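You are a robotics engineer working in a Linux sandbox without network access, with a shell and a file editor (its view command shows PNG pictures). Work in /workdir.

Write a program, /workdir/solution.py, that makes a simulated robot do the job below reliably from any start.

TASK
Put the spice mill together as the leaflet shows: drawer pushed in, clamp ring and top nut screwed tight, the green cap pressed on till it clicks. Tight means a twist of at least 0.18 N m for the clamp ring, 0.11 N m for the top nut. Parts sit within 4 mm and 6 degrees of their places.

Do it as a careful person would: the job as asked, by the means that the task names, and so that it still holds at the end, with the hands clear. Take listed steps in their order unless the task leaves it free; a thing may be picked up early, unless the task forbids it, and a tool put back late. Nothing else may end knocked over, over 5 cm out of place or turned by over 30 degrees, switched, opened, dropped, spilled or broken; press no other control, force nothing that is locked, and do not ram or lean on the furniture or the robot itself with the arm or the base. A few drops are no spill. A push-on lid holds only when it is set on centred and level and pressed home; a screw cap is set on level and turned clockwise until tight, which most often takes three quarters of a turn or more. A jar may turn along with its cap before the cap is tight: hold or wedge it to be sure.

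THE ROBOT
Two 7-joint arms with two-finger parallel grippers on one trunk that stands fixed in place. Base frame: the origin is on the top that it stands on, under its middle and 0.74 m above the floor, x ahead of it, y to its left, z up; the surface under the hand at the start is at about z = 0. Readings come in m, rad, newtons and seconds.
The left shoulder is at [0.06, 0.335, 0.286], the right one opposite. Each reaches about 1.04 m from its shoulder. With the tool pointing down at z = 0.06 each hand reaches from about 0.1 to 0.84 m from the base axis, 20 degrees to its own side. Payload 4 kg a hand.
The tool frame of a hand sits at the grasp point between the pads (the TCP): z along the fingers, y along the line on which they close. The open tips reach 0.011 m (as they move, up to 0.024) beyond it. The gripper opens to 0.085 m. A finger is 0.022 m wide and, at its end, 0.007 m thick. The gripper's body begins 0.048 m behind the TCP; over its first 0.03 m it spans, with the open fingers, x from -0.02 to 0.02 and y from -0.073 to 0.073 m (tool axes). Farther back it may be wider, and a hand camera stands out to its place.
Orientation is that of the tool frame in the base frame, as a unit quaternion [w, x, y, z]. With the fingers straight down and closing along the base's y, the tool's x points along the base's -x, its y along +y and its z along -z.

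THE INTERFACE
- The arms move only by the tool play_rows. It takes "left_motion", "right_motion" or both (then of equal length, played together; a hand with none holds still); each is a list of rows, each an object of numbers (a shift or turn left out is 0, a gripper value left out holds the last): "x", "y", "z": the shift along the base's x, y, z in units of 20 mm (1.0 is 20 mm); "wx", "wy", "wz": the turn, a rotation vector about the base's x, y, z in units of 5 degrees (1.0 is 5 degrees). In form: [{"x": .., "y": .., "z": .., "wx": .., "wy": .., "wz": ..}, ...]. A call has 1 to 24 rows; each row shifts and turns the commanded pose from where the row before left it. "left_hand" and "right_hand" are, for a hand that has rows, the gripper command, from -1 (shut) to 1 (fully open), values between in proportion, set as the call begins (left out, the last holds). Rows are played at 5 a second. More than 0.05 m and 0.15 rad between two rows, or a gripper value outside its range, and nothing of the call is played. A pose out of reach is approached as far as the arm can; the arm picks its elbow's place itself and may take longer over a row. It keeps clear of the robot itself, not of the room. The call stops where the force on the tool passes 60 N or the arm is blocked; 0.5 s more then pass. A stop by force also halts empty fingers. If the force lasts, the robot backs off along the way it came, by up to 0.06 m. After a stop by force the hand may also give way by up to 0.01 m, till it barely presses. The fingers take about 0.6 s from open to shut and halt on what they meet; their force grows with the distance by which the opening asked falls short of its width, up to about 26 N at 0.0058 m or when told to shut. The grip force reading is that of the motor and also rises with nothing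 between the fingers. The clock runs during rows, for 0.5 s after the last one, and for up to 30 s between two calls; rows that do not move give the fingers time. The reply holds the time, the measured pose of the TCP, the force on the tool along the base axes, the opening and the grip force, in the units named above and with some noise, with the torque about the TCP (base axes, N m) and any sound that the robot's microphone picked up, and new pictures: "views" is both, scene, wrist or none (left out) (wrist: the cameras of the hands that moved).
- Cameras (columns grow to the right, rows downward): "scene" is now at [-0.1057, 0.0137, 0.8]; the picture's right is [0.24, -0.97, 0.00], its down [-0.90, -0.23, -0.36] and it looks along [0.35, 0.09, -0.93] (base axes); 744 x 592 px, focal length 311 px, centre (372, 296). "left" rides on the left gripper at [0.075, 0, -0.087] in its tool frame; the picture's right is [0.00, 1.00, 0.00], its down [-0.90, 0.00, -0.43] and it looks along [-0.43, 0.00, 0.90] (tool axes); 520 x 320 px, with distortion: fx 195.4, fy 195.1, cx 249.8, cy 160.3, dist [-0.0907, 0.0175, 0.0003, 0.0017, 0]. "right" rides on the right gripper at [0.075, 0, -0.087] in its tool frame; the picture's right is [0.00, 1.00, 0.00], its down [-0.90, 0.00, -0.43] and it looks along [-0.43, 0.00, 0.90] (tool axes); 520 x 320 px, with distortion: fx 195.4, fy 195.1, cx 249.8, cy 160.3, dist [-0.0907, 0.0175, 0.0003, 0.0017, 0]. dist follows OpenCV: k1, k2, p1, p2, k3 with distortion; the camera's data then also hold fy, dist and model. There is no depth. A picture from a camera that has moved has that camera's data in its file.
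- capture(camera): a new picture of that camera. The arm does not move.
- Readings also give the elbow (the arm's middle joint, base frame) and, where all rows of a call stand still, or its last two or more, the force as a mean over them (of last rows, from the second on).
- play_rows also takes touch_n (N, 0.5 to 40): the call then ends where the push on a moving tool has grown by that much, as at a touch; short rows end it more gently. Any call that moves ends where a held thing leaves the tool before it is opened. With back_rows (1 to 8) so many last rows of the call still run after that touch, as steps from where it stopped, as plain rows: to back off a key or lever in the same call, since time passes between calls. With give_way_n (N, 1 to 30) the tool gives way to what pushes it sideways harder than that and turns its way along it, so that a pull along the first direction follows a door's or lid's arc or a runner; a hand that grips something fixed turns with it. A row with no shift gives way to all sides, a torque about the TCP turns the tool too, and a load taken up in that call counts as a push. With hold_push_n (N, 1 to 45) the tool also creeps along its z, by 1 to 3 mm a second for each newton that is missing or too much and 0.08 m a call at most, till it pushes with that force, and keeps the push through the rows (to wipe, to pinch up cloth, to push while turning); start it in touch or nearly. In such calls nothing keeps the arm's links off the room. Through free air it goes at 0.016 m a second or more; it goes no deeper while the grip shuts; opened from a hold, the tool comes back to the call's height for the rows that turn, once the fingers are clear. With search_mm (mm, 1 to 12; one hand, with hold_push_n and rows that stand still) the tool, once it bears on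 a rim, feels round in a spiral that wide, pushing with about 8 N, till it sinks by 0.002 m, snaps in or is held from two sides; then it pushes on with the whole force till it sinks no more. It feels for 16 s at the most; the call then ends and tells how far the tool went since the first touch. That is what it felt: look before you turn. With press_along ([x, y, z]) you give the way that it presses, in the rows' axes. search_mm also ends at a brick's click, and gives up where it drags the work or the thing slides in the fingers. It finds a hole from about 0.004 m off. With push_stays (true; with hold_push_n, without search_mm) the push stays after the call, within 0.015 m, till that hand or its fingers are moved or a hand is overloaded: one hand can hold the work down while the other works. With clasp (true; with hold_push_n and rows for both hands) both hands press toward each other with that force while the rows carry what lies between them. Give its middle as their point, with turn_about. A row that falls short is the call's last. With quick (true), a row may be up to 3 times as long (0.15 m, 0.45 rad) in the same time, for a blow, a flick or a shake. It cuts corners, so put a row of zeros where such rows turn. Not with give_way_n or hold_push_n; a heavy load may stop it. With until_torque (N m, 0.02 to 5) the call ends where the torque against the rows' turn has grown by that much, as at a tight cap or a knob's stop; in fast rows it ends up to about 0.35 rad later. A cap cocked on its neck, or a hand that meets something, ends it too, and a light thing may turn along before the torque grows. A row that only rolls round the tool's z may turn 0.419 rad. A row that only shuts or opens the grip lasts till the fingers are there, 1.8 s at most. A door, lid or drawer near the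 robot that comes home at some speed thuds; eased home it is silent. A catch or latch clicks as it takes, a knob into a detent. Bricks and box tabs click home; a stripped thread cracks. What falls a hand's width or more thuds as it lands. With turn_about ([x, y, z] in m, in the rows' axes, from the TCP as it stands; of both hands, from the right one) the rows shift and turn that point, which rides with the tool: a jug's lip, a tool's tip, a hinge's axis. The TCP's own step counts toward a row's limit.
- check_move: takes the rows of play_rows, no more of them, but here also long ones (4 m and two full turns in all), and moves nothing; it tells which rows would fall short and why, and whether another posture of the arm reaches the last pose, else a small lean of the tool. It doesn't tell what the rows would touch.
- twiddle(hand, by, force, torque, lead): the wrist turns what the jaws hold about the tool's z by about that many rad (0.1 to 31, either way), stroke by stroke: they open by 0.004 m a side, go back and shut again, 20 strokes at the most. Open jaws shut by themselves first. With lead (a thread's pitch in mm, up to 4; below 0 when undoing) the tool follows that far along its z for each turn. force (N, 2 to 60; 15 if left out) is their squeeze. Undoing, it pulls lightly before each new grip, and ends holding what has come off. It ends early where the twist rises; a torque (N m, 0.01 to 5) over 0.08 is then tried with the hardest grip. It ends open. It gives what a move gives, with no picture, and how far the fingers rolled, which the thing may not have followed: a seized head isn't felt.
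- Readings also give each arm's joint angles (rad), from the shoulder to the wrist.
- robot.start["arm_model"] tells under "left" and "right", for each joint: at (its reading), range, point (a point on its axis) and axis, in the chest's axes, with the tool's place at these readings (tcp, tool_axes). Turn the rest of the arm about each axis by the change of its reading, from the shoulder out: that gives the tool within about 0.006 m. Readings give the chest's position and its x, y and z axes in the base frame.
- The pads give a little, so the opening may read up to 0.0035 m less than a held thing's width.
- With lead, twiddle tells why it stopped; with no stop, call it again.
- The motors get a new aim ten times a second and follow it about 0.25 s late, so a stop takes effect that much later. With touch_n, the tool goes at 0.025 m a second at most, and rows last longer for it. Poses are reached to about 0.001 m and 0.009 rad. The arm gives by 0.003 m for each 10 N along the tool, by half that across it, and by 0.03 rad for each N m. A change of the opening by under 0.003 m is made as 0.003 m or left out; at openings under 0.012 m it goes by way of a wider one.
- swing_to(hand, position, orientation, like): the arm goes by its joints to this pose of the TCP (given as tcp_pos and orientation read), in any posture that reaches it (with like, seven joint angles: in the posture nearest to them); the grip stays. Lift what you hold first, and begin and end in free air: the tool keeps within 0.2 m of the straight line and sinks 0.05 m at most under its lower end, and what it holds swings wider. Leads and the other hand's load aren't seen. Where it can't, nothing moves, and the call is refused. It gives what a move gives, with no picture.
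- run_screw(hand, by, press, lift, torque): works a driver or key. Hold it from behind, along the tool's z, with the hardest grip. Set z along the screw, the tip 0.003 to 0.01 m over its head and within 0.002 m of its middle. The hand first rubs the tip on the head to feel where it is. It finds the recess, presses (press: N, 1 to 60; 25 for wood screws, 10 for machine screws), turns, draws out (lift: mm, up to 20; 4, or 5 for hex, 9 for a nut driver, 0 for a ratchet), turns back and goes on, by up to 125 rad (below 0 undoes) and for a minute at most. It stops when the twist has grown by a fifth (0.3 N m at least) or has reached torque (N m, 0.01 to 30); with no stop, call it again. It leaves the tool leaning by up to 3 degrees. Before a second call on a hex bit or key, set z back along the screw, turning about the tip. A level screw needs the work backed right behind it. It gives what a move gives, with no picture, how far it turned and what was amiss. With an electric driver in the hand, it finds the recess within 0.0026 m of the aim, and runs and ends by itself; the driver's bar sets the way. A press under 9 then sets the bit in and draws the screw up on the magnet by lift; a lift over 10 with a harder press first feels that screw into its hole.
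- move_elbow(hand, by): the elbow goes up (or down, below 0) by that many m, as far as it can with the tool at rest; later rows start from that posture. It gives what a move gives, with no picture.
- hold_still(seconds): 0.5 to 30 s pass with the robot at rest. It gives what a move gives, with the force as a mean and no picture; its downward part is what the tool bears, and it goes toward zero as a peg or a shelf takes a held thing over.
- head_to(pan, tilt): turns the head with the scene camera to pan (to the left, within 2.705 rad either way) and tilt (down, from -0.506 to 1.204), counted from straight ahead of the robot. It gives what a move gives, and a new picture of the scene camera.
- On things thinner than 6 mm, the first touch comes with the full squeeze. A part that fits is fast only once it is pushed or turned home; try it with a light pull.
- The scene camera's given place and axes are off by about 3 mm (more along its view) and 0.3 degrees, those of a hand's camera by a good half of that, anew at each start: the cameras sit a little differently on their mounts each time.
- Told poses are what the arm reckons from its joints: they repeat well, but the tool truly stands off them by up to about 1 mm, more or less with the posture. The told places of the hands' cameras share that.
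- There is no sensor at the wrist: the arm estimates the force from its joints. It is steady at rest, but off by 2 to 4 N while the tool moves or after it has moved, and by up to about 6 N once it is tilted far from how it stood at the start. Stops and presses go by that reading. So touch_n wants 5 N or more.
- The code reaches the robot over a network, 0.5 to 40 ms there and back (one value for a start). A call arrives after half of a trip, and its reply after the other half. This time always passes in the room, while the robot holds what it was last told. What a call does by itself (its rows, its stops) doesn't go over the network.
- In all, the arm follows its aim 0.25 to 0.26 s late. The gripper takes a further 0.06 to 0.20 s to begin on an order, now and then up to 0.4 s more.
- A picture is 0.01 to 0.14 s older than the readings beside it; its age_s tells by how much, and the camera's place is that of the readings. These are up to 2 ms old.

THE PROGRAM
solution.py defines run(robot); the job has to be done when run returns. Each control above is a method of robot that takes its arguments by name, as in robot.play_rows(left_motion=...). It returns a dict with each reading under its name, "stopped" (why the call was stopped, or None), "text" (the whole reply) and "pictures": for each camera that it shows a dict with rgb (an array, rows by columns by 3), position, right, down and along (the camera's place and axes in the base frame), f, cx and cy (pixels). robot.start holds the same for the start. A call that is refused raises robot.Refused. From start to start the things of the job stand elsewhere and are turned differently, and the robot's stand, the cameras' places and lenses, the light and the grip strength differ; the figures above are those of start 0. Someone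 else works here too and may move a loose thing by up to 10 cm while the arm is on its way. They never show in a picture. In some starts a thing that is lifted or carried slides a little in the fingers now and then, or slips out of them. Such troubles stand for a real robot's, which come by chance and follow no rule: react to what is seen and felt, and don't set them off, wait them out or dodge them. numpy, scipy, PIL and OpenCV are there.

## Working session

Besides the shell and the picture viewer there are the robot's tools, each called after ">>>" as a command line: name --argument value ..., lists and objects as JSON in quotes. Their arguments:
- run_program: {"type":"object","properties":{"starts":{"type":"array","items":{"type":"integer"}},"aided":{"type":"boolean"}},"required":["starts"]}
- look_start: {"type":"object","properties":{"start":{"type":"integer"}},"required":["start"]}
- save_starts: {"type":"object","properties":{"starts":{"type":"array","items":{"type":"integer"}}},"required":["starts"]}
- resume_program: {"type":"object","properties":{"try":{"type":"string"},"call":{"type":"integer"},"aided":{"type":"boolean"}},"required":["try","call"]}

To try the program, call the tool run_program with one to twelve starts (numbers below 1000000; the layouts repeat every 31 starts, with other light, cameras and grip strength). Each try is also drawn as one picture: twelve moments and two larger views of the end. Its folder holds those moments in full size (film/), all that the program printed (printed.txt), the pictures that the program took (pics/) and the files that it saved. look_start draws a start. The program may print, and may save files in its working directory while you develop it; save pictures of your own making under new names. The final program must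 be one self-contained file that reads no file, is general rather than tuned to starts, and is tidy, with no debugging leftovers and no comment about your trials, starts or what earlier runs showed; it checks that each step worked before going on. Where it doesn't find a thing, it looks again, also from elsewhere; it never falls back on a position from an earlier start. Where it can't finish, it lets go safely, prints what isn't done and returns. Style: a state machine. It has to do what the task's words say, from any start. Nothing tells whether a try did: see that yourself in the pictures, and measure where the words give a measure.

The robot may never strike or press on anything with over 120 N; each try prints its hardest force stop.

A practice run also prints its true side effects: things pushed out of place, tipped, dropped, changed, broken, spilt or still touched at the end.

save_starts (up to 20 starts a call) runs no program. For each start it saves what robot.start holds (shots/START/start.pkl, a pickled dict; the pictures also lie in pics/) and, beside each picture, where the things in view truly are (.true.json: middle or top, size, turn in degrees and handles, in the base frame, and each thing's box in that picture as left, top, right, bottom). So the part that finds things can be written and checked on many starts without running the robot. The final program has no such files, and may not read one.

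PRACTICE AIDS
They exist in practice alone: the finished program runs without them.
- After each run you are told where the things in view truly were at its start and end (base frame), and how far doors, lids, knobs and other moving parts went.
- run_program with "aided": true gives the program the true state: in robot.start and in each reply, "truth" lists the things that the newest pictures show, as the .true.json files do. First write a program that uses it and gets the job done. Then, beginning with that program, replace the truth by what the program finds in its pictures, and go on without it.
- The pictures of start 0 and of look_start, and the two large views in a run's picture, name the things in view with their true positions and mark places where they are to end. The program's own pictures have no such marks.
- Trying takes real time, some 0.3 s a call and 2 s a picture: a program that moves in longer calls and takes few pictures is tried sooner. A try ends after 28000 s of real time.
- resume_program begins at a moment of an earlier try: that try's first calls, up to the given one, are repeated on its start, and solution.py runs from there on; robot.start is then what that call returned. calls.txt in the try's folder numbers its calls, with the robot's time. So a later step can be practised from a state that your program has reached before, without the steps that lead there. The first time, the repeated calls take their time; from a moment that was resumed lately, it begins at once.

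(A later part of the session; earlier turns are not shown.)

```bash
cd /workdir; cat src/k_*.py dbg.py rv.py sub.py
```

```text
# ----------------------------------------------------------------------------
# The job
# ----------------------------------------------------------------------------

MOST_MISHAPS_IN_A_STATE, MOST_MISHAPS = 5, 14


class State(Enum):
    SURVEY = 'find the parts'
    BOX = 'stand the box ready'
    DRAWER = 'put the drawer in'
    PUSH_DRAWER = 'push the drawer home'
    BURR_RING = 'put the burr ring in'
    CLAMP_RING = 'set the clamp ring on'
    TIGHTEN_CLAMP_RING = 'screw the clamp ring tight'
    SPINDLE = 'put the spindle in'
    HOPPER = 'put the hopper on'
    LID = 'put the lid on'
    THRUST_WASHER = 'put the thrust washer on'
    CRANK = 'put the crank on'
    LOCK_COLLAR = 'put the lock collar on'
    TOP_NUT = 'set the top nut on'
    TIGHTEN_TOP_NUT = 'screw the top nut tight'
    KNOB = 'put the knob on'
    CAP = 'press the cap on'
    TURN_CRANK = 'turn the crank to its place'
    CHECK = 'check the finished mill'
    RECOVER = 'recover'
    DONE = 'done'
    FAILED = 'failed'


class Job(Fitter):
    """The state machine. A state that meets a mishap leads to RECOVER, which goes back to the first open step."""

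    def __init__(self, robot):
        super().__init__(robot)
        self.errors = (Mishap, robot.Refused)
        self.steps = {
            State.SURVEY: self.find_everything,
            State.BOX: self.place_box,
            State.DRAWER: self.insert_drawer,
            State.PUSH_DRAWER: self.push_drawer,
            State.BURR_RING: lambda: self.fit(self.part_of(State.BURR_RING), entry=16, rest=8),
            State.CLAMP_RING: lambda: self.put_on(self.part_of(State.CLAMP_RING), entry=12, rest=THREAD_TRAVEL),
            State.TIGHTEN_CLAMP_RING: lambda: self.tighten(self.part_of(State.CLAMP_RING), lead=2, torque=0.28),
            State.SPINDLE: lambda: self.fit(self.part_of(State.SPINDLE), entry=36, slack=6),
            State.HOPPER: lambda: self.fit(self.part_of(State.HOPPER), entry=105),
            State.LID: lambda: self.fit(self.part_of(State.LID), entry=60),
            State.THRUST_WASHER: lambda: self.fit(self.part_of(State.THRUST_WASHER), entry=36, slack=5),
            State.CRANK: lambda: self.fit(self.part_of(State.CRANK), entry=27, slack=7, twist=32),
            State.LOCK_COLLAR: lambda: self.fit(self.part_of(State.LOCK_COLLAR), entry=16, slack=8),
            State.TOP_NUT: lambda: self.put_on(self.part_of(State.TOP_NUT), entry=12, rest=THREAD_TRAVEL),
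            State.TIGHTEN_TOP_NUT: lambda: self.tighten(self.part_of(State.TOP_NUT), lead=1, torque=0.17),
            State.KNOB: lambda: self.fit(self.part_of(State.KNOB), entry=36, slack=20),
            State.CAP: lambda: self.press_on(self.part_of(State.CAP), entry=10),
            State.TURN_CRANK: self.turn_crank,
            State.CHECK: self.check,
        }
        self.open = list(self.steps)
        self.mishaps = dict.fromkeys(State, 0)

    def part_of(self, state):
        """The part that a state puts on, if any."""
        return self.world.parts.get(state.name.lower().replace('_', ' '))

    def find_everything(self):
        for hand in self.rig.hands:
            self.park(hand)
        self.find_room()
        self.survey()

    def check(self):
        if self.drawer_gap() > 3.5 * MM:
            self.doubts.append('the drawer has not stayed shut')
        self.withdraw()

    def recover(self):
        """Frees the hands, reopens the steps of parts that are not on the mill, and finds the loose parts again."""
        self.withdraw()
        undone = [state for state in self.steps if self.part_of(state) and not self.part_of(state).fitted]
        self.open = [state for state in self.steps if state in self.open or state in undone]
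        if State.SURVEY not in self.open:
            self.survey()

    def next_state(self, state):
        """Does what a state asks for and gives the state that follows."""
        try:
            if state is State.RECOVER:
                self.recover()
            else:
                self.steps[state]()
                self.open.remove(state)
            return self.open[0] if self.open else State.DONE
        except self.errors as error:
            print('Mishap (%s): %s' % (state.value, error))
            self.mishaps[state] += 1
            spent = self.mishaps[state] >= MOST_MISHAPS_IN_A_STATE or sum(self.mishaps.values()) >= MOST_MISHAPS
            return State.FAILED if spent else State.RECOVER

    def give_up(self):
        try:
            self.withdraw()
        except self.errors as error:
            print('The hands could not be cleared: %s' % error)
        print('Not done: ' + '; '.join(state.value for state in self.open))

    def run(self):
        state = State.SURVEY
        while state not in (State.DONE, State.FAILED):
            state = self.next_state(state)
        if state is State.FAILED:
            self.give_up()
        else:
            print('The mill is put together.')
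        for doubt in self.doubts:
            print('Unsure: ' + doubt)


def run(robot):
    Job(robot).run()


# ---- development only ----
import pickle, time, os, re, traceback
np.set_printoptions(precision=1, suppress=True, linewidth=200)
NAMES = {'box': 'spice mill box', 'drawer': 'mill drawer', 'spindle': 'mill spindle', 'hopper': 'mill hopper', 'lid': 'hopper lid', 'crank': 'mill crank', 'knob': 'crank knob', 'cap': 'knob cap'}
def save(name, obj): pickle.dump(obj, open(name + '.pkl', 'wb'))
def pp(p): return None if p is None else (p.p, p.R)
def up(t): return None if t is None else Pose(*t)
def log(*a):
    with open('log.txt', 'a') as f: print(*a, file=f)
class Spy:
    def __init__(self, robot):
        self.r = robot; self.n = 0; self.t0 = time.time(); self.T = {}; self.Refused = robot.Refused; self.start = dict(robot.start); self.note(robot.start); self.last = robot.start
    def note(self, o):
        for t in o.get('truth') or []: self.T[t['name']] = t
    def __getattr__(self, k):
        def f(**a):
            o = getattr(self.r, k)(**a); self.n += 1; self.note(o); self.last = o
            with open('joints.txt', 'a') as out:
                for h in ('left', 'right'):
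                    if h + '_motion' in a or a.get('hand') == h:
                        print(self.n, o['time'], int(time.time() - self.t0), k[:4], h[0], len(a.get(h + '_motion', ())), np.array(o[h + '_tcp_pos']) * 1e3, np.round(np.degrees(o[h + '_joint angles'])).astype(int), np.array(o[h + '_contact_force']), o[h + '_opening'], self.said()[:150], file=out)
            s = self.said()
            if s and 'as much as was asked' not in s and k != 'head_to' or 'heard' in s: log('  #%d said:' % self.n, s[:200])
            return o
        return f
    def truth(self, name): return self.T.get(NAMES.get(name, name))
    def said(self):
        return ' | '.join(l for l in self.last['text'].splitlines() if not re.match(r'(left|right)_|(left|right) joints allow|chest|head pan|time:|truth|picture', l))[:600]
def snapshot(w):
    s = w.rig.robot; W = w.world
    return dict(n=s.n, T=dict(s.T), arm_model=s.start['arm_model'], board=pp(W.board), fixtures={k: pp(v[1]) for k, v in W.fixtures.items()},
        clutter=W.clutter and [b.span for b in W.clutter.solids], reserved=[pp(r[1]) for r in W.reserved], in_holder=bool(W.in_holder), open=[x.name for x in w.open],
        parts={k: (pp(p.pose), p.fitted, p.screwed) for k, p in W.parts.items()},
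        hands={h.name: (pp(h.mount), pp(h.aim), h.white, h.load and (h.load.part.name, h.load.part.handles.index(h.load.handle), pp(h.load.hold), h.load.pitch, h.load.opening), pp(h.pose), h.opening) for h in w.rig.hands})
def revive(w, d):
    W = w.world; W.board = up(d['board'])
    for k, v in d['fixtures'].items(): W.fixtures[k] = ({'leaflet': LEAFLET, 'holder': HOLDER}.get(k, POST), up(v))
    W.clutter = d['clutter'] and Shape(*[Block(*(s / MM)) for s in d['clutter']]); W.reserved = list(zip((MILL_ROOM, DRAWER_ROOM), map(up, d['reserved']))); W.in_holder = W.parts['spindle'] if d['in_holder'] else None
    for k, (p, f, sc) in d['parts'].items(): W.parts[k].pose = up(p); W.parts[k].fitted = f; W.parts[k].screwed = sc
    for h in w.rig.hands:
        m, a, h.white, l, pose, h.opening = d['hands'][h.name]; h.mount = up(m); h.aim = up(a); h.pose = up(pose); h.load = None
        if l: p = W.parts[l[0]]; h.load = Grasp(p, p.handles[l[1]], h, up(l[2]), l[3], l[4])
    w.open = [State[x] for x in d['open']]
def resumed(robot, path):
    d = pickle.load(open(path, 'rb')); s = Spy(robot); s.start['arm_model'] = d['arm_model']; s.n = d['n']; s.T = {**d['T'], **s.T}
    w = Dev(s); revive(w, d); return w
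class Dev(Job):
    stop_at = None; skip = ()
    def __init__(w, robot):
        Job.__init__(w, robot); w.s = robot; look = w.rig.look; w.depth = 0
        def kept(hand):
            v = look(hand); v.n = w.s.n
            save('v%03d' % w.s.n, dict(rgb=np.clip(v.rgb * 64, 0, 65535).astype(np.uint16), camera=pp(v.camera), tool=pp(v.tool), focal=v.focal, centre=v.centre, dist=v.dist, clear=np.packbits(v.clear), hand=hand.name, world=snapshot(w)))
            return v
        w.rig.look = kept
    def err(w, part, pose=None):
        t = w.s.truth(part.name); pose = pose or part.pose
        if pose is None: return 'LOST'
        own = 'at %s tilt %d' % (np.round(pose(part.shape.middle) * 1e3).astype(int), round(pose.tilt))
        if not t: return own
        return own + '/%d err %s%s' % (t['tilt'], (pose(part.shape.middle) - t['centre']) * 1e3, '' if part.round else ' yaw %.1f' % wrap(pose.yaw - t['yaw']))
    def say(w, *a): log('  #%d t%d' % (w.s.n, w.rig.reply['time']), *a)
    def next_state(w, state):
        if state.name == w.stop_at: return State.DONE
        if state.name in w.skip:
            h = next(h for h in w.rig.hands if h.load); g = w.settle(h); g.part.pose = g.part.pose.shifted(0.006 * EZ); w.leave(h, g.part, g.opening); w.open.remove(state); return w.open[0]
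        save('mark_%03d_%s' % (w.s.n, state.name), snapshot(w)); log('STATE', state.name, 'call', w.s.n, 't', w.rig.reply['time'], 'real', int(time.time() - w.s.t0))
        n = sum(w.mishaps.values()); nxt = Job.next_state(w, state)
        if sum(w.mishaps.values()) > n: log('MISHAP in', state.name, 'call', w.s.n)
        return nxt
    def survey(w, *a):
        Job.survey(w, *a)
        for p in w.world.parts.values():
            if not p.fitted: log('    ', p.name, w.err(p))
    def inspect(w, p):
        FITS.clear()
        try: Job.inspect(w, p)
        finally: w.say('inspect', p.name, w.err(p), 'q', ' '.join(FITS))
    def find_front(w): Job.find_front(w); w.say('front', w.err(w.world.box))
    def calibrate(w, h): Job.calibrate(w, h); w.say('calib', h.name, (h.mount.p - MOUNT.p) * 1e3, w.err(w.world.box))
    def close_on(w, g):
        r = Job.close_on(w, g); w.say('close_on', g.part.name, g.hand.name, 'pitch', g.pitch, 'open %.0f' % (g.opening * 1e3), 'now %.1f' % (g.hand.opening * 1e3), r); return r
    def set_down(w, h, goal):
        p = h.load.part; Job.set_down(w, h, goal); w.say('set_down', p.name, np.round(p.middle * 1e3), 'tilt %d' % p.pose.tilt)
    def see_hold(w, g, v, *a):
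        m = g.part.shape.middle; b = g.hold; FITS.clear(); r = Job.see_hold(w, g, v, *a)
        w.say('hold', g.part.name, 'change', (g.hold(m) - b(m)) * 1e3, np.degrees(turn_between(b.R, g.hold.R)), FITS, w.err(g.part, v.tool @ g.hold)); return r
    def see_slide(w, g, v):
        m = g.part.shape.middle; b = g.hold; FITS.clear(); Job.see_slide(w, g, v)
        w.say('slide', g.part.name, 'change' if b is not g.hold else 'kept', (LAST[0].pose(m) - b(m)) * 1e3, np.degrees(turn_between(b.R, LAST[0].pose.R)), FITS, w.err(g.part, v.tool @ g.hold))
    def brace(w, h, p): Job.brace(w, h, p); w.say('brace', h.name, w.world.box.pose.inv(h.pose.p) * 1e3, h.pose.z, 'F', h.force)
    def see_mill(w, v):
        b = w.world.box.pose; FITS.clear(); r = Job.see_mill(w, v); w.say('mill', r, FITS, 'moved', (w.world.box.pose.p - b.p)[:2] * 1e3, w.err(w.world.box)); return r
    def see_fitted(w, v, p, *a):
        FITS.clear(); r = Job.see_fitted(w, v, p, *a); w.say('seated', p.name, r, FITS, w.err(p)); return r
    def feel_in(w, h, goal, *a):
        r = Job.feel_in(w, h, goal, *a); w.say('feel_in', r, goal.inv(h.pose.p) * [1e3, 1e3, -1e3], 'F', h.force); return r
    def peck(w, h, seat, *a):
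        n = w.s.n; z = h.pose.p[2] - seat.p[2]; r = Job.peck(w, h, seat, *a); w.say('peck', r, 'at %.1f' % (z * 1e3), 'x', w.s.n - n, seat.inv(h.pose.p)[:2] * 1e3); return r
FITS = []; LAST = [0]
def _spy():
    global find_shape
    fs, best, init = find_shape, Search.best, Mishap.__init__
    def find_shape(*a, **k): f = LAST[0] = fs(*a, **k); FITS.append('%.2f/%d' % (f.support, f.samples)); return f
    def b(self, spots): f = best(self, spots); FITS.append('%.2f(t%d)' % (f.support, f.pose.tilt if f.pose else -1)); return f
    Search.best = b
    def i(self, *a): init(self, *a); log('  RAISE', *a)
    Mishap.__init__ = i
_spy()
def run(robot):
    w = Dev(Spy(robot)); w.stop_at = STOP; w.skip = SKIP; go(w)
def go(w):
    state = w.open[0]
    while state not in (State.DONE, State.FAILED): state = w.next_state(state)
    if state is State.FAILED: w.give_up()
    log('END', state.name, w.doubts, 't', w.rig.reply['time'], 'real', int(time.time() - w.s.t0)); print(state.name, w.doubts)
STOP = None; SKIP = ()
"""offline replay of a kept view: w,v,hand = replay(run, n)"""
import glob,pickle,json,sys,time,os
from PIL import Image
_d=open('/workdir/dbg.py').read().replace("open('log.txt', 'a')","open('/dev/stdout', 'a')")
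exec(compile(''.join(open(f).read() for f in sorted(glob.glob('/workdir/src/[a-y]_*.py')))+_d,'all.py','exec'))
from vis0 import tile,load
_s=open('/workdir/dev.py').read(); exec(_s[_s.index('def overlay'):])
class Fake:
    Refused=KeyError
    def __init__(s): s.start=load('/workdir/shots/0/start.pkl')
def rundir(r): return glob.glob('/workdir/runs/%s*'%r)[0]
def world(d):
    for h in d["hands"].values(): pass
    f=Fake(); f.start['arm_model']=d['arm_model']; s=Spy(f); s.T=d['T']; s.n=d['n']; w=Dev(s); revive(w,d); return w
def replay(r,n):
    v=kept('%s/v%03d'%(rundir(r),n)); w=world(v.d['world']); return w,v,getattr(w.rig,v.d['hand'])
def marked(r,n): return world(load(glob.glob('%s/mark_%03d_*'%(rundir(r),n))[0]))
def views(r): return sorted(int(f[-7:-4]) for f in glob.glob(rundir(r)+'/v*.pkl'))
def sub(path, *pairs):
    s=open(path).read()
    for a,b in pairs:
        assert s.count(a)==1,(path,a,s.count(a))
        s=s.replace(a,b)
    open(path,'w').write(s)
```

```bash
cd /workdir; cp -r src bak/05; cat dev.py | sed -n '/def overlay/,$p'; cat runs/030_start41/log.txt | cut -c1-220; ls runs/030_start41 | head -100
```

```text
def overlay(view,items,c=None,w=None,size=400,gamma=0.7,col=(0,255,0)):
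    c=items[0][1](items[0][0].middle) if c is None else c; w=w or items[0][0].radius*2.3
    uv=view.pixels(c); half=w/view.metres_per_pixel(c)/2/max(0.5,unit(c-view.camera.p)@view.camera.z); k=size/2/half
    M=np.array([[k,0,size/2-k*uv[0]],[0,k,size/2-k*uv[1]]])
    im=cv2.warpAffine(view.rgb,M,(size,size),flags=cv2.INTER_CUBIC); im=np.clip(im,0,255); im=(255*(im/max(60,np.percentile(im,99.5))).clip(0,1)**gamma).astype(np.uint8).copy()
    for sh,pose in items:
        P,T=view.edges(sh,pose,pitch=2)
        for u in view.pixels(pose(P))*k+M[:,2]: cv2.circle(im,(int(u[0]*16),int(u[1]*16)),12,col,-1,cv2.LINE_AA,4)
    return im
def label(im,t): cv2.putText(im,str(t),(3,14),0,0.45,(0,0,0),3); cv2.putText(im,str(t),(3,14),0,0.45,(255,255,0),1); return im
def up(t): return None if t is None else Pose(*t)
def kept(f):
    d=load(f if f.endswith('.pkl') else f+'.pkl'); v=View.__new__(View)
    v.rgb=d['rgb'].astype(np.float32)/(64 if 'world' in d else 1); v.directions=edge_directions(v.rgb); v.light=v.rgb**GAMMA; v.size=np.array(v.rgb.shape[1::-1]); v.camera=up(d['camera']); v.tool=up(d['tool']); v.focal=d['focal']; v.centre=d['centre']; v.dist=d['dist']
    v.clear=np.unpackbits(d['clear'])[:v.size.prod()].reshape(v.rgb.shape[:2]).astype(bool); v.screens=[]; v.likenesses={}; v.white=d['world']['hands'][d['hand']][2] if 'world' in d else np.full(3,200.); v.d=d; v.name=f.split('/')[-1].replace('.pkl','')
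    return v
PARTS={p.name:p for p in mill_parts()}
def full(v,items=(),gamma=0.7,k=1.5):
    im=cv2.resize((255*(v.rgb/255).clip(0,1)**gamma).astype(np.uint8),None,fx=k,fy=k,interpolation=cv2.INTER_CUBIC)
    for sh,pose in items:
        P,T=v.edges(sh,pose,pitch=2.5)
        for u in (v.pixels(pose(P))+.5)*k-.5: cv2.circle(im,(int(u[0]*16),int(u[1]*16)),9,(0,255,0),-1,cv2.LINE_AA,4)
    return label(im,getattr(v,'name',''))
STATE SURVEY call 0 t 0.0 real 0
     box at [311  99  53] tilt 0/0 err [-0.1 -1.2 -0. ] yaw -90.4
     drawer at [375 385  32] tilt 0/0 err [-0.4 -2.  -0. ] yaw -0.7
     burr ring at [220 308  23] tilt 0/0 err [ 0.  -1.5 -0. ]
     clamp ring at [165 182   8] tilt 0/0 err [-0.3 -0.6 -0. ]
     spindle at [391 218  77] tilt 0/0 err [ 1.1 -2.  -0.5]
     hopper at [ 460 -170   35] tilt 0/0 err [0.8 1.5 0. ]
     lid at [ 365 -296   24] tilt 0/0 err [-0.5  1.5  0.1]
     thrust washer at [445 280  16] tilt 0/0 err [-1.4 -2.5 -0. ]
     crank at [ 256 -201   35] tilt 0/0 err [ 0.3 -0.3 -0.2] yaw -3.4
     lock collar at [340 288  16] tilt 0/0 err [-0.3 -2.3 -0. ]
     top nut at [ 287 -148   21] tilt 0/0 err [-0.6  0.5 -0.5]
     knob at [ 147 -107   13] tilt 0/0 err [-2.5  0.7  0. ]
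     cap at [ 244 -312   19] tilt 0/0 err [-1.3  0.6 -0.4]
STATE BOX call 28 t 52.0 real 91
  #32 t89 inspect box at [312 101  53] tilt 0/0 err [0.6 0.7 0. ] yaw -89.9 q 0.34(t0) 0.32(t0)
  #40 t104 front at [312 101  53] tilt 0/0 err [0.6 0.7 0. ] yaw 0.1
  #44 t112 close_on box right pitch 0 open 59 now 44.4 True
  #49 t123 set_down box [329.   7.  53.] tilt 0
  #57 t147 calib left [-1.6 -0.1 -1.5] at [327   9  53] tilt 0/0 err [ 0.6 -0.2 -0. ] yaw -0.7
  #66 t173 calib right [-1.8  0.3  3.5] at [326   8  53] tilt 0/0 err [ 0.  -0.6 -0. ] yaw -0.2
STATE DRAWER call 66 t 173.4 real 213
  #72 t188 inspect drawer at [375 387  32] tilt 0/0 err [-0.3  0.1  0. ] yaw -0.7 q 0.31(t0) 0.33(t0)
  #76 t201 close_on drawer left pitch 0 open 20 now 6.7 True
  #77 t202 hold drawer change [0.5 0.  0. ] [-0.1 -0.   0.2] ['0.56/403'] at [375 387  32] tilt 0/0 err [-0.   0.4  0. ] yaw 0.1
  #80 t209 mill True ['0.68/249'] moved [ 0.2 -0.5] at [326   8  53] tilt 0/0 err [ 0.2 -1.1 -0.1] yaw -0.5
  #80 t209 slide drawer change [-0.   0.2  0.4] [-2.9 -4.7 -0.5] ['0.56/413'] at [193   4 112] tilt 5/4 err [ 0.4 -0.6  2.6] yaw 0.1
  #82 t211 mill True ['0.62/170'] moved [0.2 0.4] at [326   8  53] tilt 0/0 err [ 0.5 -0.6 -0.2] yaw -0.7
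  #82 t211 slide drawer change [-0.1 -0.   1.2] [1.6 0.  0.1] ['0.59/416'] at [195   5  44] tilt 1/3 err [-0.3 -0.2  0.5] yaw 0.4
  #85 t217 mill True ['0.66/219'] moved [0.2 0.5] at [327   9  53] tilt 0/0 err [ 0.7 -0.1 -0.2] yaw -0.6
STATE PUSH_DRAWER call 87 t 219.6 real 278
  #90 t224 mill True ['0.71/324'] moved [ 0.1 -0.7] at [327   8  53] tilt 0/0 err [ 0.8 -0.8 -0.2] yaw -0.6
  #90 t224 seated drawer True ['0.60/235'] at [276   7  42] tilt 0/0 err [ 0.2  0.  -0.2] yaw 0.2
  #99 t235 mill True ['0.74/325'] moved [-0.   0.1] at [327   8  53] tilt 0/0 err [ 0.7 -0.7 -0.3] yaw -0.6
  #99 t235 seated drawer True ['0.56/142'] at [308   8  42] tilt 0/0 err [ 1.9 -0.  -0.2] yaw -0.6
STATE BURR_RING call 99 t 235.4 real 302
  #103 t242 inspect burr ring at [220 310  23] tilt 0/0 err [ 0.   0.6 -0. ] q 0.29(t0) 0.34(t0)
  #109 t262 close_on burr ring right pitch 0 open 50 now 36.0 True
  #110 t262 hold burr ring change [-0.5 -0.   0. ] [ 0.  0. -0.] ['0.57/192'] at [220 309  23] tilt 0/0 err [ 0.   0.1 -0.1]
  #113 t267 mill True ['0.70/215'] moved [-0.5 -0. ] at [326   8  53] tilt 0/0 err [ 0.3 -0.7 -0.3] yaw -0.2
  #113 t267 slide burr ring kept [-0.   0.   0.2] [ 0.  0. -0.] ['0.55/193'] at [302 -17 135] tilt 0/0 err [ 0.2  0.2 -0.2]
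  #116 t271 feel_in True [-0.3  0.1  0.4] F [0.1 0.6 3.2]
  #121 t277 mill True ['0.76/209'] moved [-0.2  0. ] at [326   8  53] tilt 0/0 err [ 0.  -0.7 -0.3] yaw -0.2
  #121 t277 seated burr ring True ['0.62/114'] at [327   9  89] tilt 0/0 err [ 0.6  0.6 -0.3]
STATE CLAMP_RING call 121 t 277.1 real 359
  #123 t281 inspect clamp ring at [165 183   8] tilt 0/0 err [ 0.2 -0.2  0. ] q 0.42(t0)
  #126 t287 close_on clamp ring right pitch 0 open 68 now 52.8 True
  #127 t288 hold clamp ring change [0.2 0.  0. ] [-0.  0.  0.] ['0.41/267'] at [165 183   8] tilt 0/0 err [0.4 0.3 0. ]
  #130 t294 mill True ['0.71/189'] moved [0.  0.3] at [326   9  53] tilt 0/0 err [ 0.1 -0.4 -0.4] yaw -0.2
  #130 t294 slide clamp ring kept [-0.  -0.   0.5] [0. 0. 0.] ['0.40/266'] at [301 -16 138] tilt 0/0 err [ 0.3  0.4 -0.5]
  #133 t299 feel_in True [0.4 0.4 0.1] F [0.1 1.2 1.4]
STATE TIGHTEN_CLAMP_RING call 133 t 299.0 real 394
  #135 t305 brace left [-91.4 -40.2  71.8] [-0.3 -0.7 -0.6] F [ 0.6  5.  12.8]
  #136 said: fingers rolled: 9.006 | strokes: 4
  #138 said: fingers rolled: 9.006 | strokes: 4
  #140 said: fingers rolled: 1.047 | strokes: 3 | stopped: the twist at the wrist rose to the torque asked for
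  #142 said: fingers rolled: 0.0 | strokes: 2 | stopped: the twist at the wrist rose to the torque asked for
  #151 t433 mill True ['0.90/126'] moved [-0.8 -0.4] at [325   8  53] tilt 0/0 err [ 0.3  0.2 -0.3] yaw 0.4
  #151 t433 seated clamp ring True ['0.57/148'] at [326   8  96] tilt 0/0 err [ 0.8  0.3 -0.3]
STATE SPINDLE call 151 t 433.2 real 815
  RAISE the spindle is not where it was seen
  #155 t439 inspect spindle LOST q 0.14(t0) 0.21(t0)
MISHAP in SPINDLE call 155
STATE RECOVER call 155 t 439.3 real 823
  #159 t453 mill True ['0.70/203'] moved [1.  0.5] at [326   9  53] tilt 0/0 err [ 1.3  0.7 -0.3] yaw 0.2
     spindle at [386 213  77] tilt 0/5 err [-1.4 -2.1 -0.5]
     hopper at [ 458 -172   35] tilt 0/0 err [-1.1 -0.6 -0. ]
     lid at [ 364 -298   24] tilt 0/0 err [-0.5 -0.3  0. ]
     thrust washer at [446 281  16] tilt 0/0 err [-0.1 -1.  -0. ]
     crank at [ 256 -201   35] tilt 0/0 err [ 0.4 -0.2 -0.2] yaw 0.5
     lock collar at [340 289  16] tilt 0/0 err [ 0.5 -0.5  0. ]
     top nut at [ 288 -149   20] tilt 0/0 err [-0.3 -0.9 -0.5]
     knob at [ 150 -109   13] tilt 0/0 err [-0.1 -0.6 -0. ]
     cap at [ 244 -314   19] tilt 0/0 err [-0.5 -0.8 -0.5]
STATE SPINDLE call 180 t 488.8 real 888
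  RAISE the spindle is not where it was seen
  #192 t526 inspect spindle LOST q 0.14(t0) 0.11(t0) 0.22(t0) 0.12(t0) 0.34(t0)
MISHAP in SPINDLE call 192
STATE RECOVER call 192 t 526.2 real 923
  #195 t536 mill True ['0.72/269'] moved [-0.4 -0.1] at [326   9  53] tilt 0/0 err [ 0.9  0.5 -0.3] yaw 0.1
     spindle at [387 215  78] tilt 0/5 err [ 0.1  0.2 -0.5]
     hopper at [ 458 -171   35] tilt 0/0 err [-0.8 -0.5 -0.1]
     lid at [ 365 -298   24] tilt 0/0 err [-0.5 -0.3 -0. ]
     thrust washer at [445 281  16] tilt 0/0 err [-0.7 -0.8 -0. ]
     crank at [ 257 -202   35] tilt 0/0 err [ 0.5 -1.  -0.3] yaw -0.9
     lock collar at [340 289  16] tilt 0/0 err [ 0.5 -0.8 -0. ]
     top nut at [ 288 -149   20] tilt 0/0 err [-0.2 -0.8 -0.5]
     knob at [ 150 -109   13] tilt 0/0 err [-0.  -0.7 -0.1]
     cap at [ 244 -314   19] tilt 0/0 err [-0.5 -0.8 -0.5]
STATE SPINDLE call 216 t 568.7 real 979
  RAISE the spindle is not where it was seen
  #226 t603 inspect spindle LOST q 0.07(t0) 0.16(t0) 0.06(t0) 0.21(t0)
MISHAP in SPINDLE call 226
STATE RECOVER call 226 t 603.2 real 1012
  #229 t614 mill True ['0.73/269'] moved [0.1 0.1] at [326   9  53] tilt 0/0 err [ 1.   0.7 -0.3] yaw 0.3
     spindle at [386 214  77] tilt 0/5 err [-1.2 -1.  -0.5]
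     hopper at [ 458 -171   35] tilt 0/0 err [-1.  -0.3 -0. ]
     lid at [ 364 -298   24] tilt 0/0 err [-0.5 -0.4 -0. ]
     thrust washer at [445 281  16] tilt 0/0 err [-0.7 -1.  -0. ]
     crank at [ 256 -201   35] tilt 0/0 err [ 0.5 -0.5 -0.2] yaw 0.4
     lock collar at [340 290  16] tilt 0/0 err [-0.1 -0.4  0. ]
     top nut at [ 288 -149   21] tilt 0/0 err [-0.2 -0.9 -0.5]
     knob at [ 150 -109   13] tilt 0/0 err [-0.1 -0.5 -0. ]
     cap at [ 245 -314   19] tilt 0/0 err [-0.4 -0.7 -0.5]
STATE SPINDLE call 250 t 649.4 real 1078
  RAISE the spindle is not where it was seen
  #254 t667 inspect spindle LOST q 0.11(t0) 0.16(t0)
MISHAP in SPINDLE call 254
STATE RECOVER call 254 t 667.9 real 1094
  #258 t681 mill True ['0.70/234'] moved [0.4 0.2] at [326   9  53] tilt 0/0 err [ 1.5  0.9 -0.2] yaw 0.2
     spindle at [386 214  78] tilt 0/5 err [-1.  -1.5 -0.5]
     hopper at [ 459 -171   35] tilt 0/0 err [-0.4 -0.3 -0.1]
     lid at [ 365 -298   24] tilt 0/0 err [-0.5 -0.4 -0. ]
     thrust washer at [446 281  16] tilt 0/0 err [-0.3 -1.  -0. ]
     crank at [ 256 -201   35] tilt 0/0 err [ 0.4 -0.3 -0.2] yaw 0.5
     lock collar at [340 290  16] tilt 0/0 err [ 0.4 -0.3  0. ]
     top nut at [ 288 -149   20] tilt 0/0 err [-0.4 -0.8 -0.5]
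     knob at [ 150 -109   13] tilt 0/0 err [-0.1 -0.6 -0. ]
     cap at [ 245 -314   19] tilt 0/0 err [-0.5 -0.8 -0.5]
STATE SPINDLE call 279 t 711.1 real 1158
  RAISE the spindle is not where it was seen
  #283 t731 inspect spindle LOST q 0.13(t0) 0.14(t0)
MISHAP in SPINDLE call 283
END FAILED [] t 738.6 real 1182
calls.txt
film
film.png
joints.txt
log.txt
mark_000_SURVEY.pkl
mark_028_BOX.pkl
mark_066_DRAWER.pkl
mark_087_PUSH_DRAWER.pkl
mark_099_BURR_RING.pkl
mark_121_CLAMP_RING.pkl
mark_133_TIGHTEN_CLAMP_RING.pkl
mark_151_SPINDLE.pkl
mark_155_RECOVER.pkl
mark_180_SPINDLE.pkl
mark_192_RECOVER.pkl
mark_216_SPINDLE.pkl
mark_226_RECOVER.pkl
mark_250_SPINDLE.pkl
mark_254_RECOVER.pkl
mark_279_SPINDLE.pkl
pics
printed.txt
solution.py
v008.pkl
v010.pkl
v012.pkl
v014.pkl
v017.pkl
v020.pkl
v022.pkl
v024.pkl
v026.pkl
v028.pkl
v030.pkl
v032.pkl
v034.pkl
v036.pkl
v038.pkl
v040.pkl
v052.pkl
v054.pkl
v057.pkl
v061.pkl
v064.pkl
v066.pkl
v070.pkl
v072.pkl
v077.pkl
v080.pkl
v082.pkl
v085.pkl
v090.pkl
v099.pkl
v101.pkl
v103.pkl
v110.pkl
v113.pkl
v121.pkl
v123.pkl
v127.pkl
v130.pkl
v151.pkl
v153.pkl
v155.pkl
v159.pkl
v161.pkl
v163.pkl
v165.pkl
v167.pkl
v169.pkl
v172.pkl
v174.pkl
v176.pkl
v178.pkl
v180.pkl
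v182.pkl
v184.pkl
v186.pkl
v188.pkl
v192.pkl
v195.pkl
v197.pkl
v199.pkl
v201.pkl
v203.pkl
v205.pkl
v208.pkl
v210.pkl
v212.pkl
v214.pkl
v216.pkl
v218.pkl
v220.pkl
v222.pkl
v226.pkl
v229.pkl
v231.pkl
v233.pkl
v235.pkl
```

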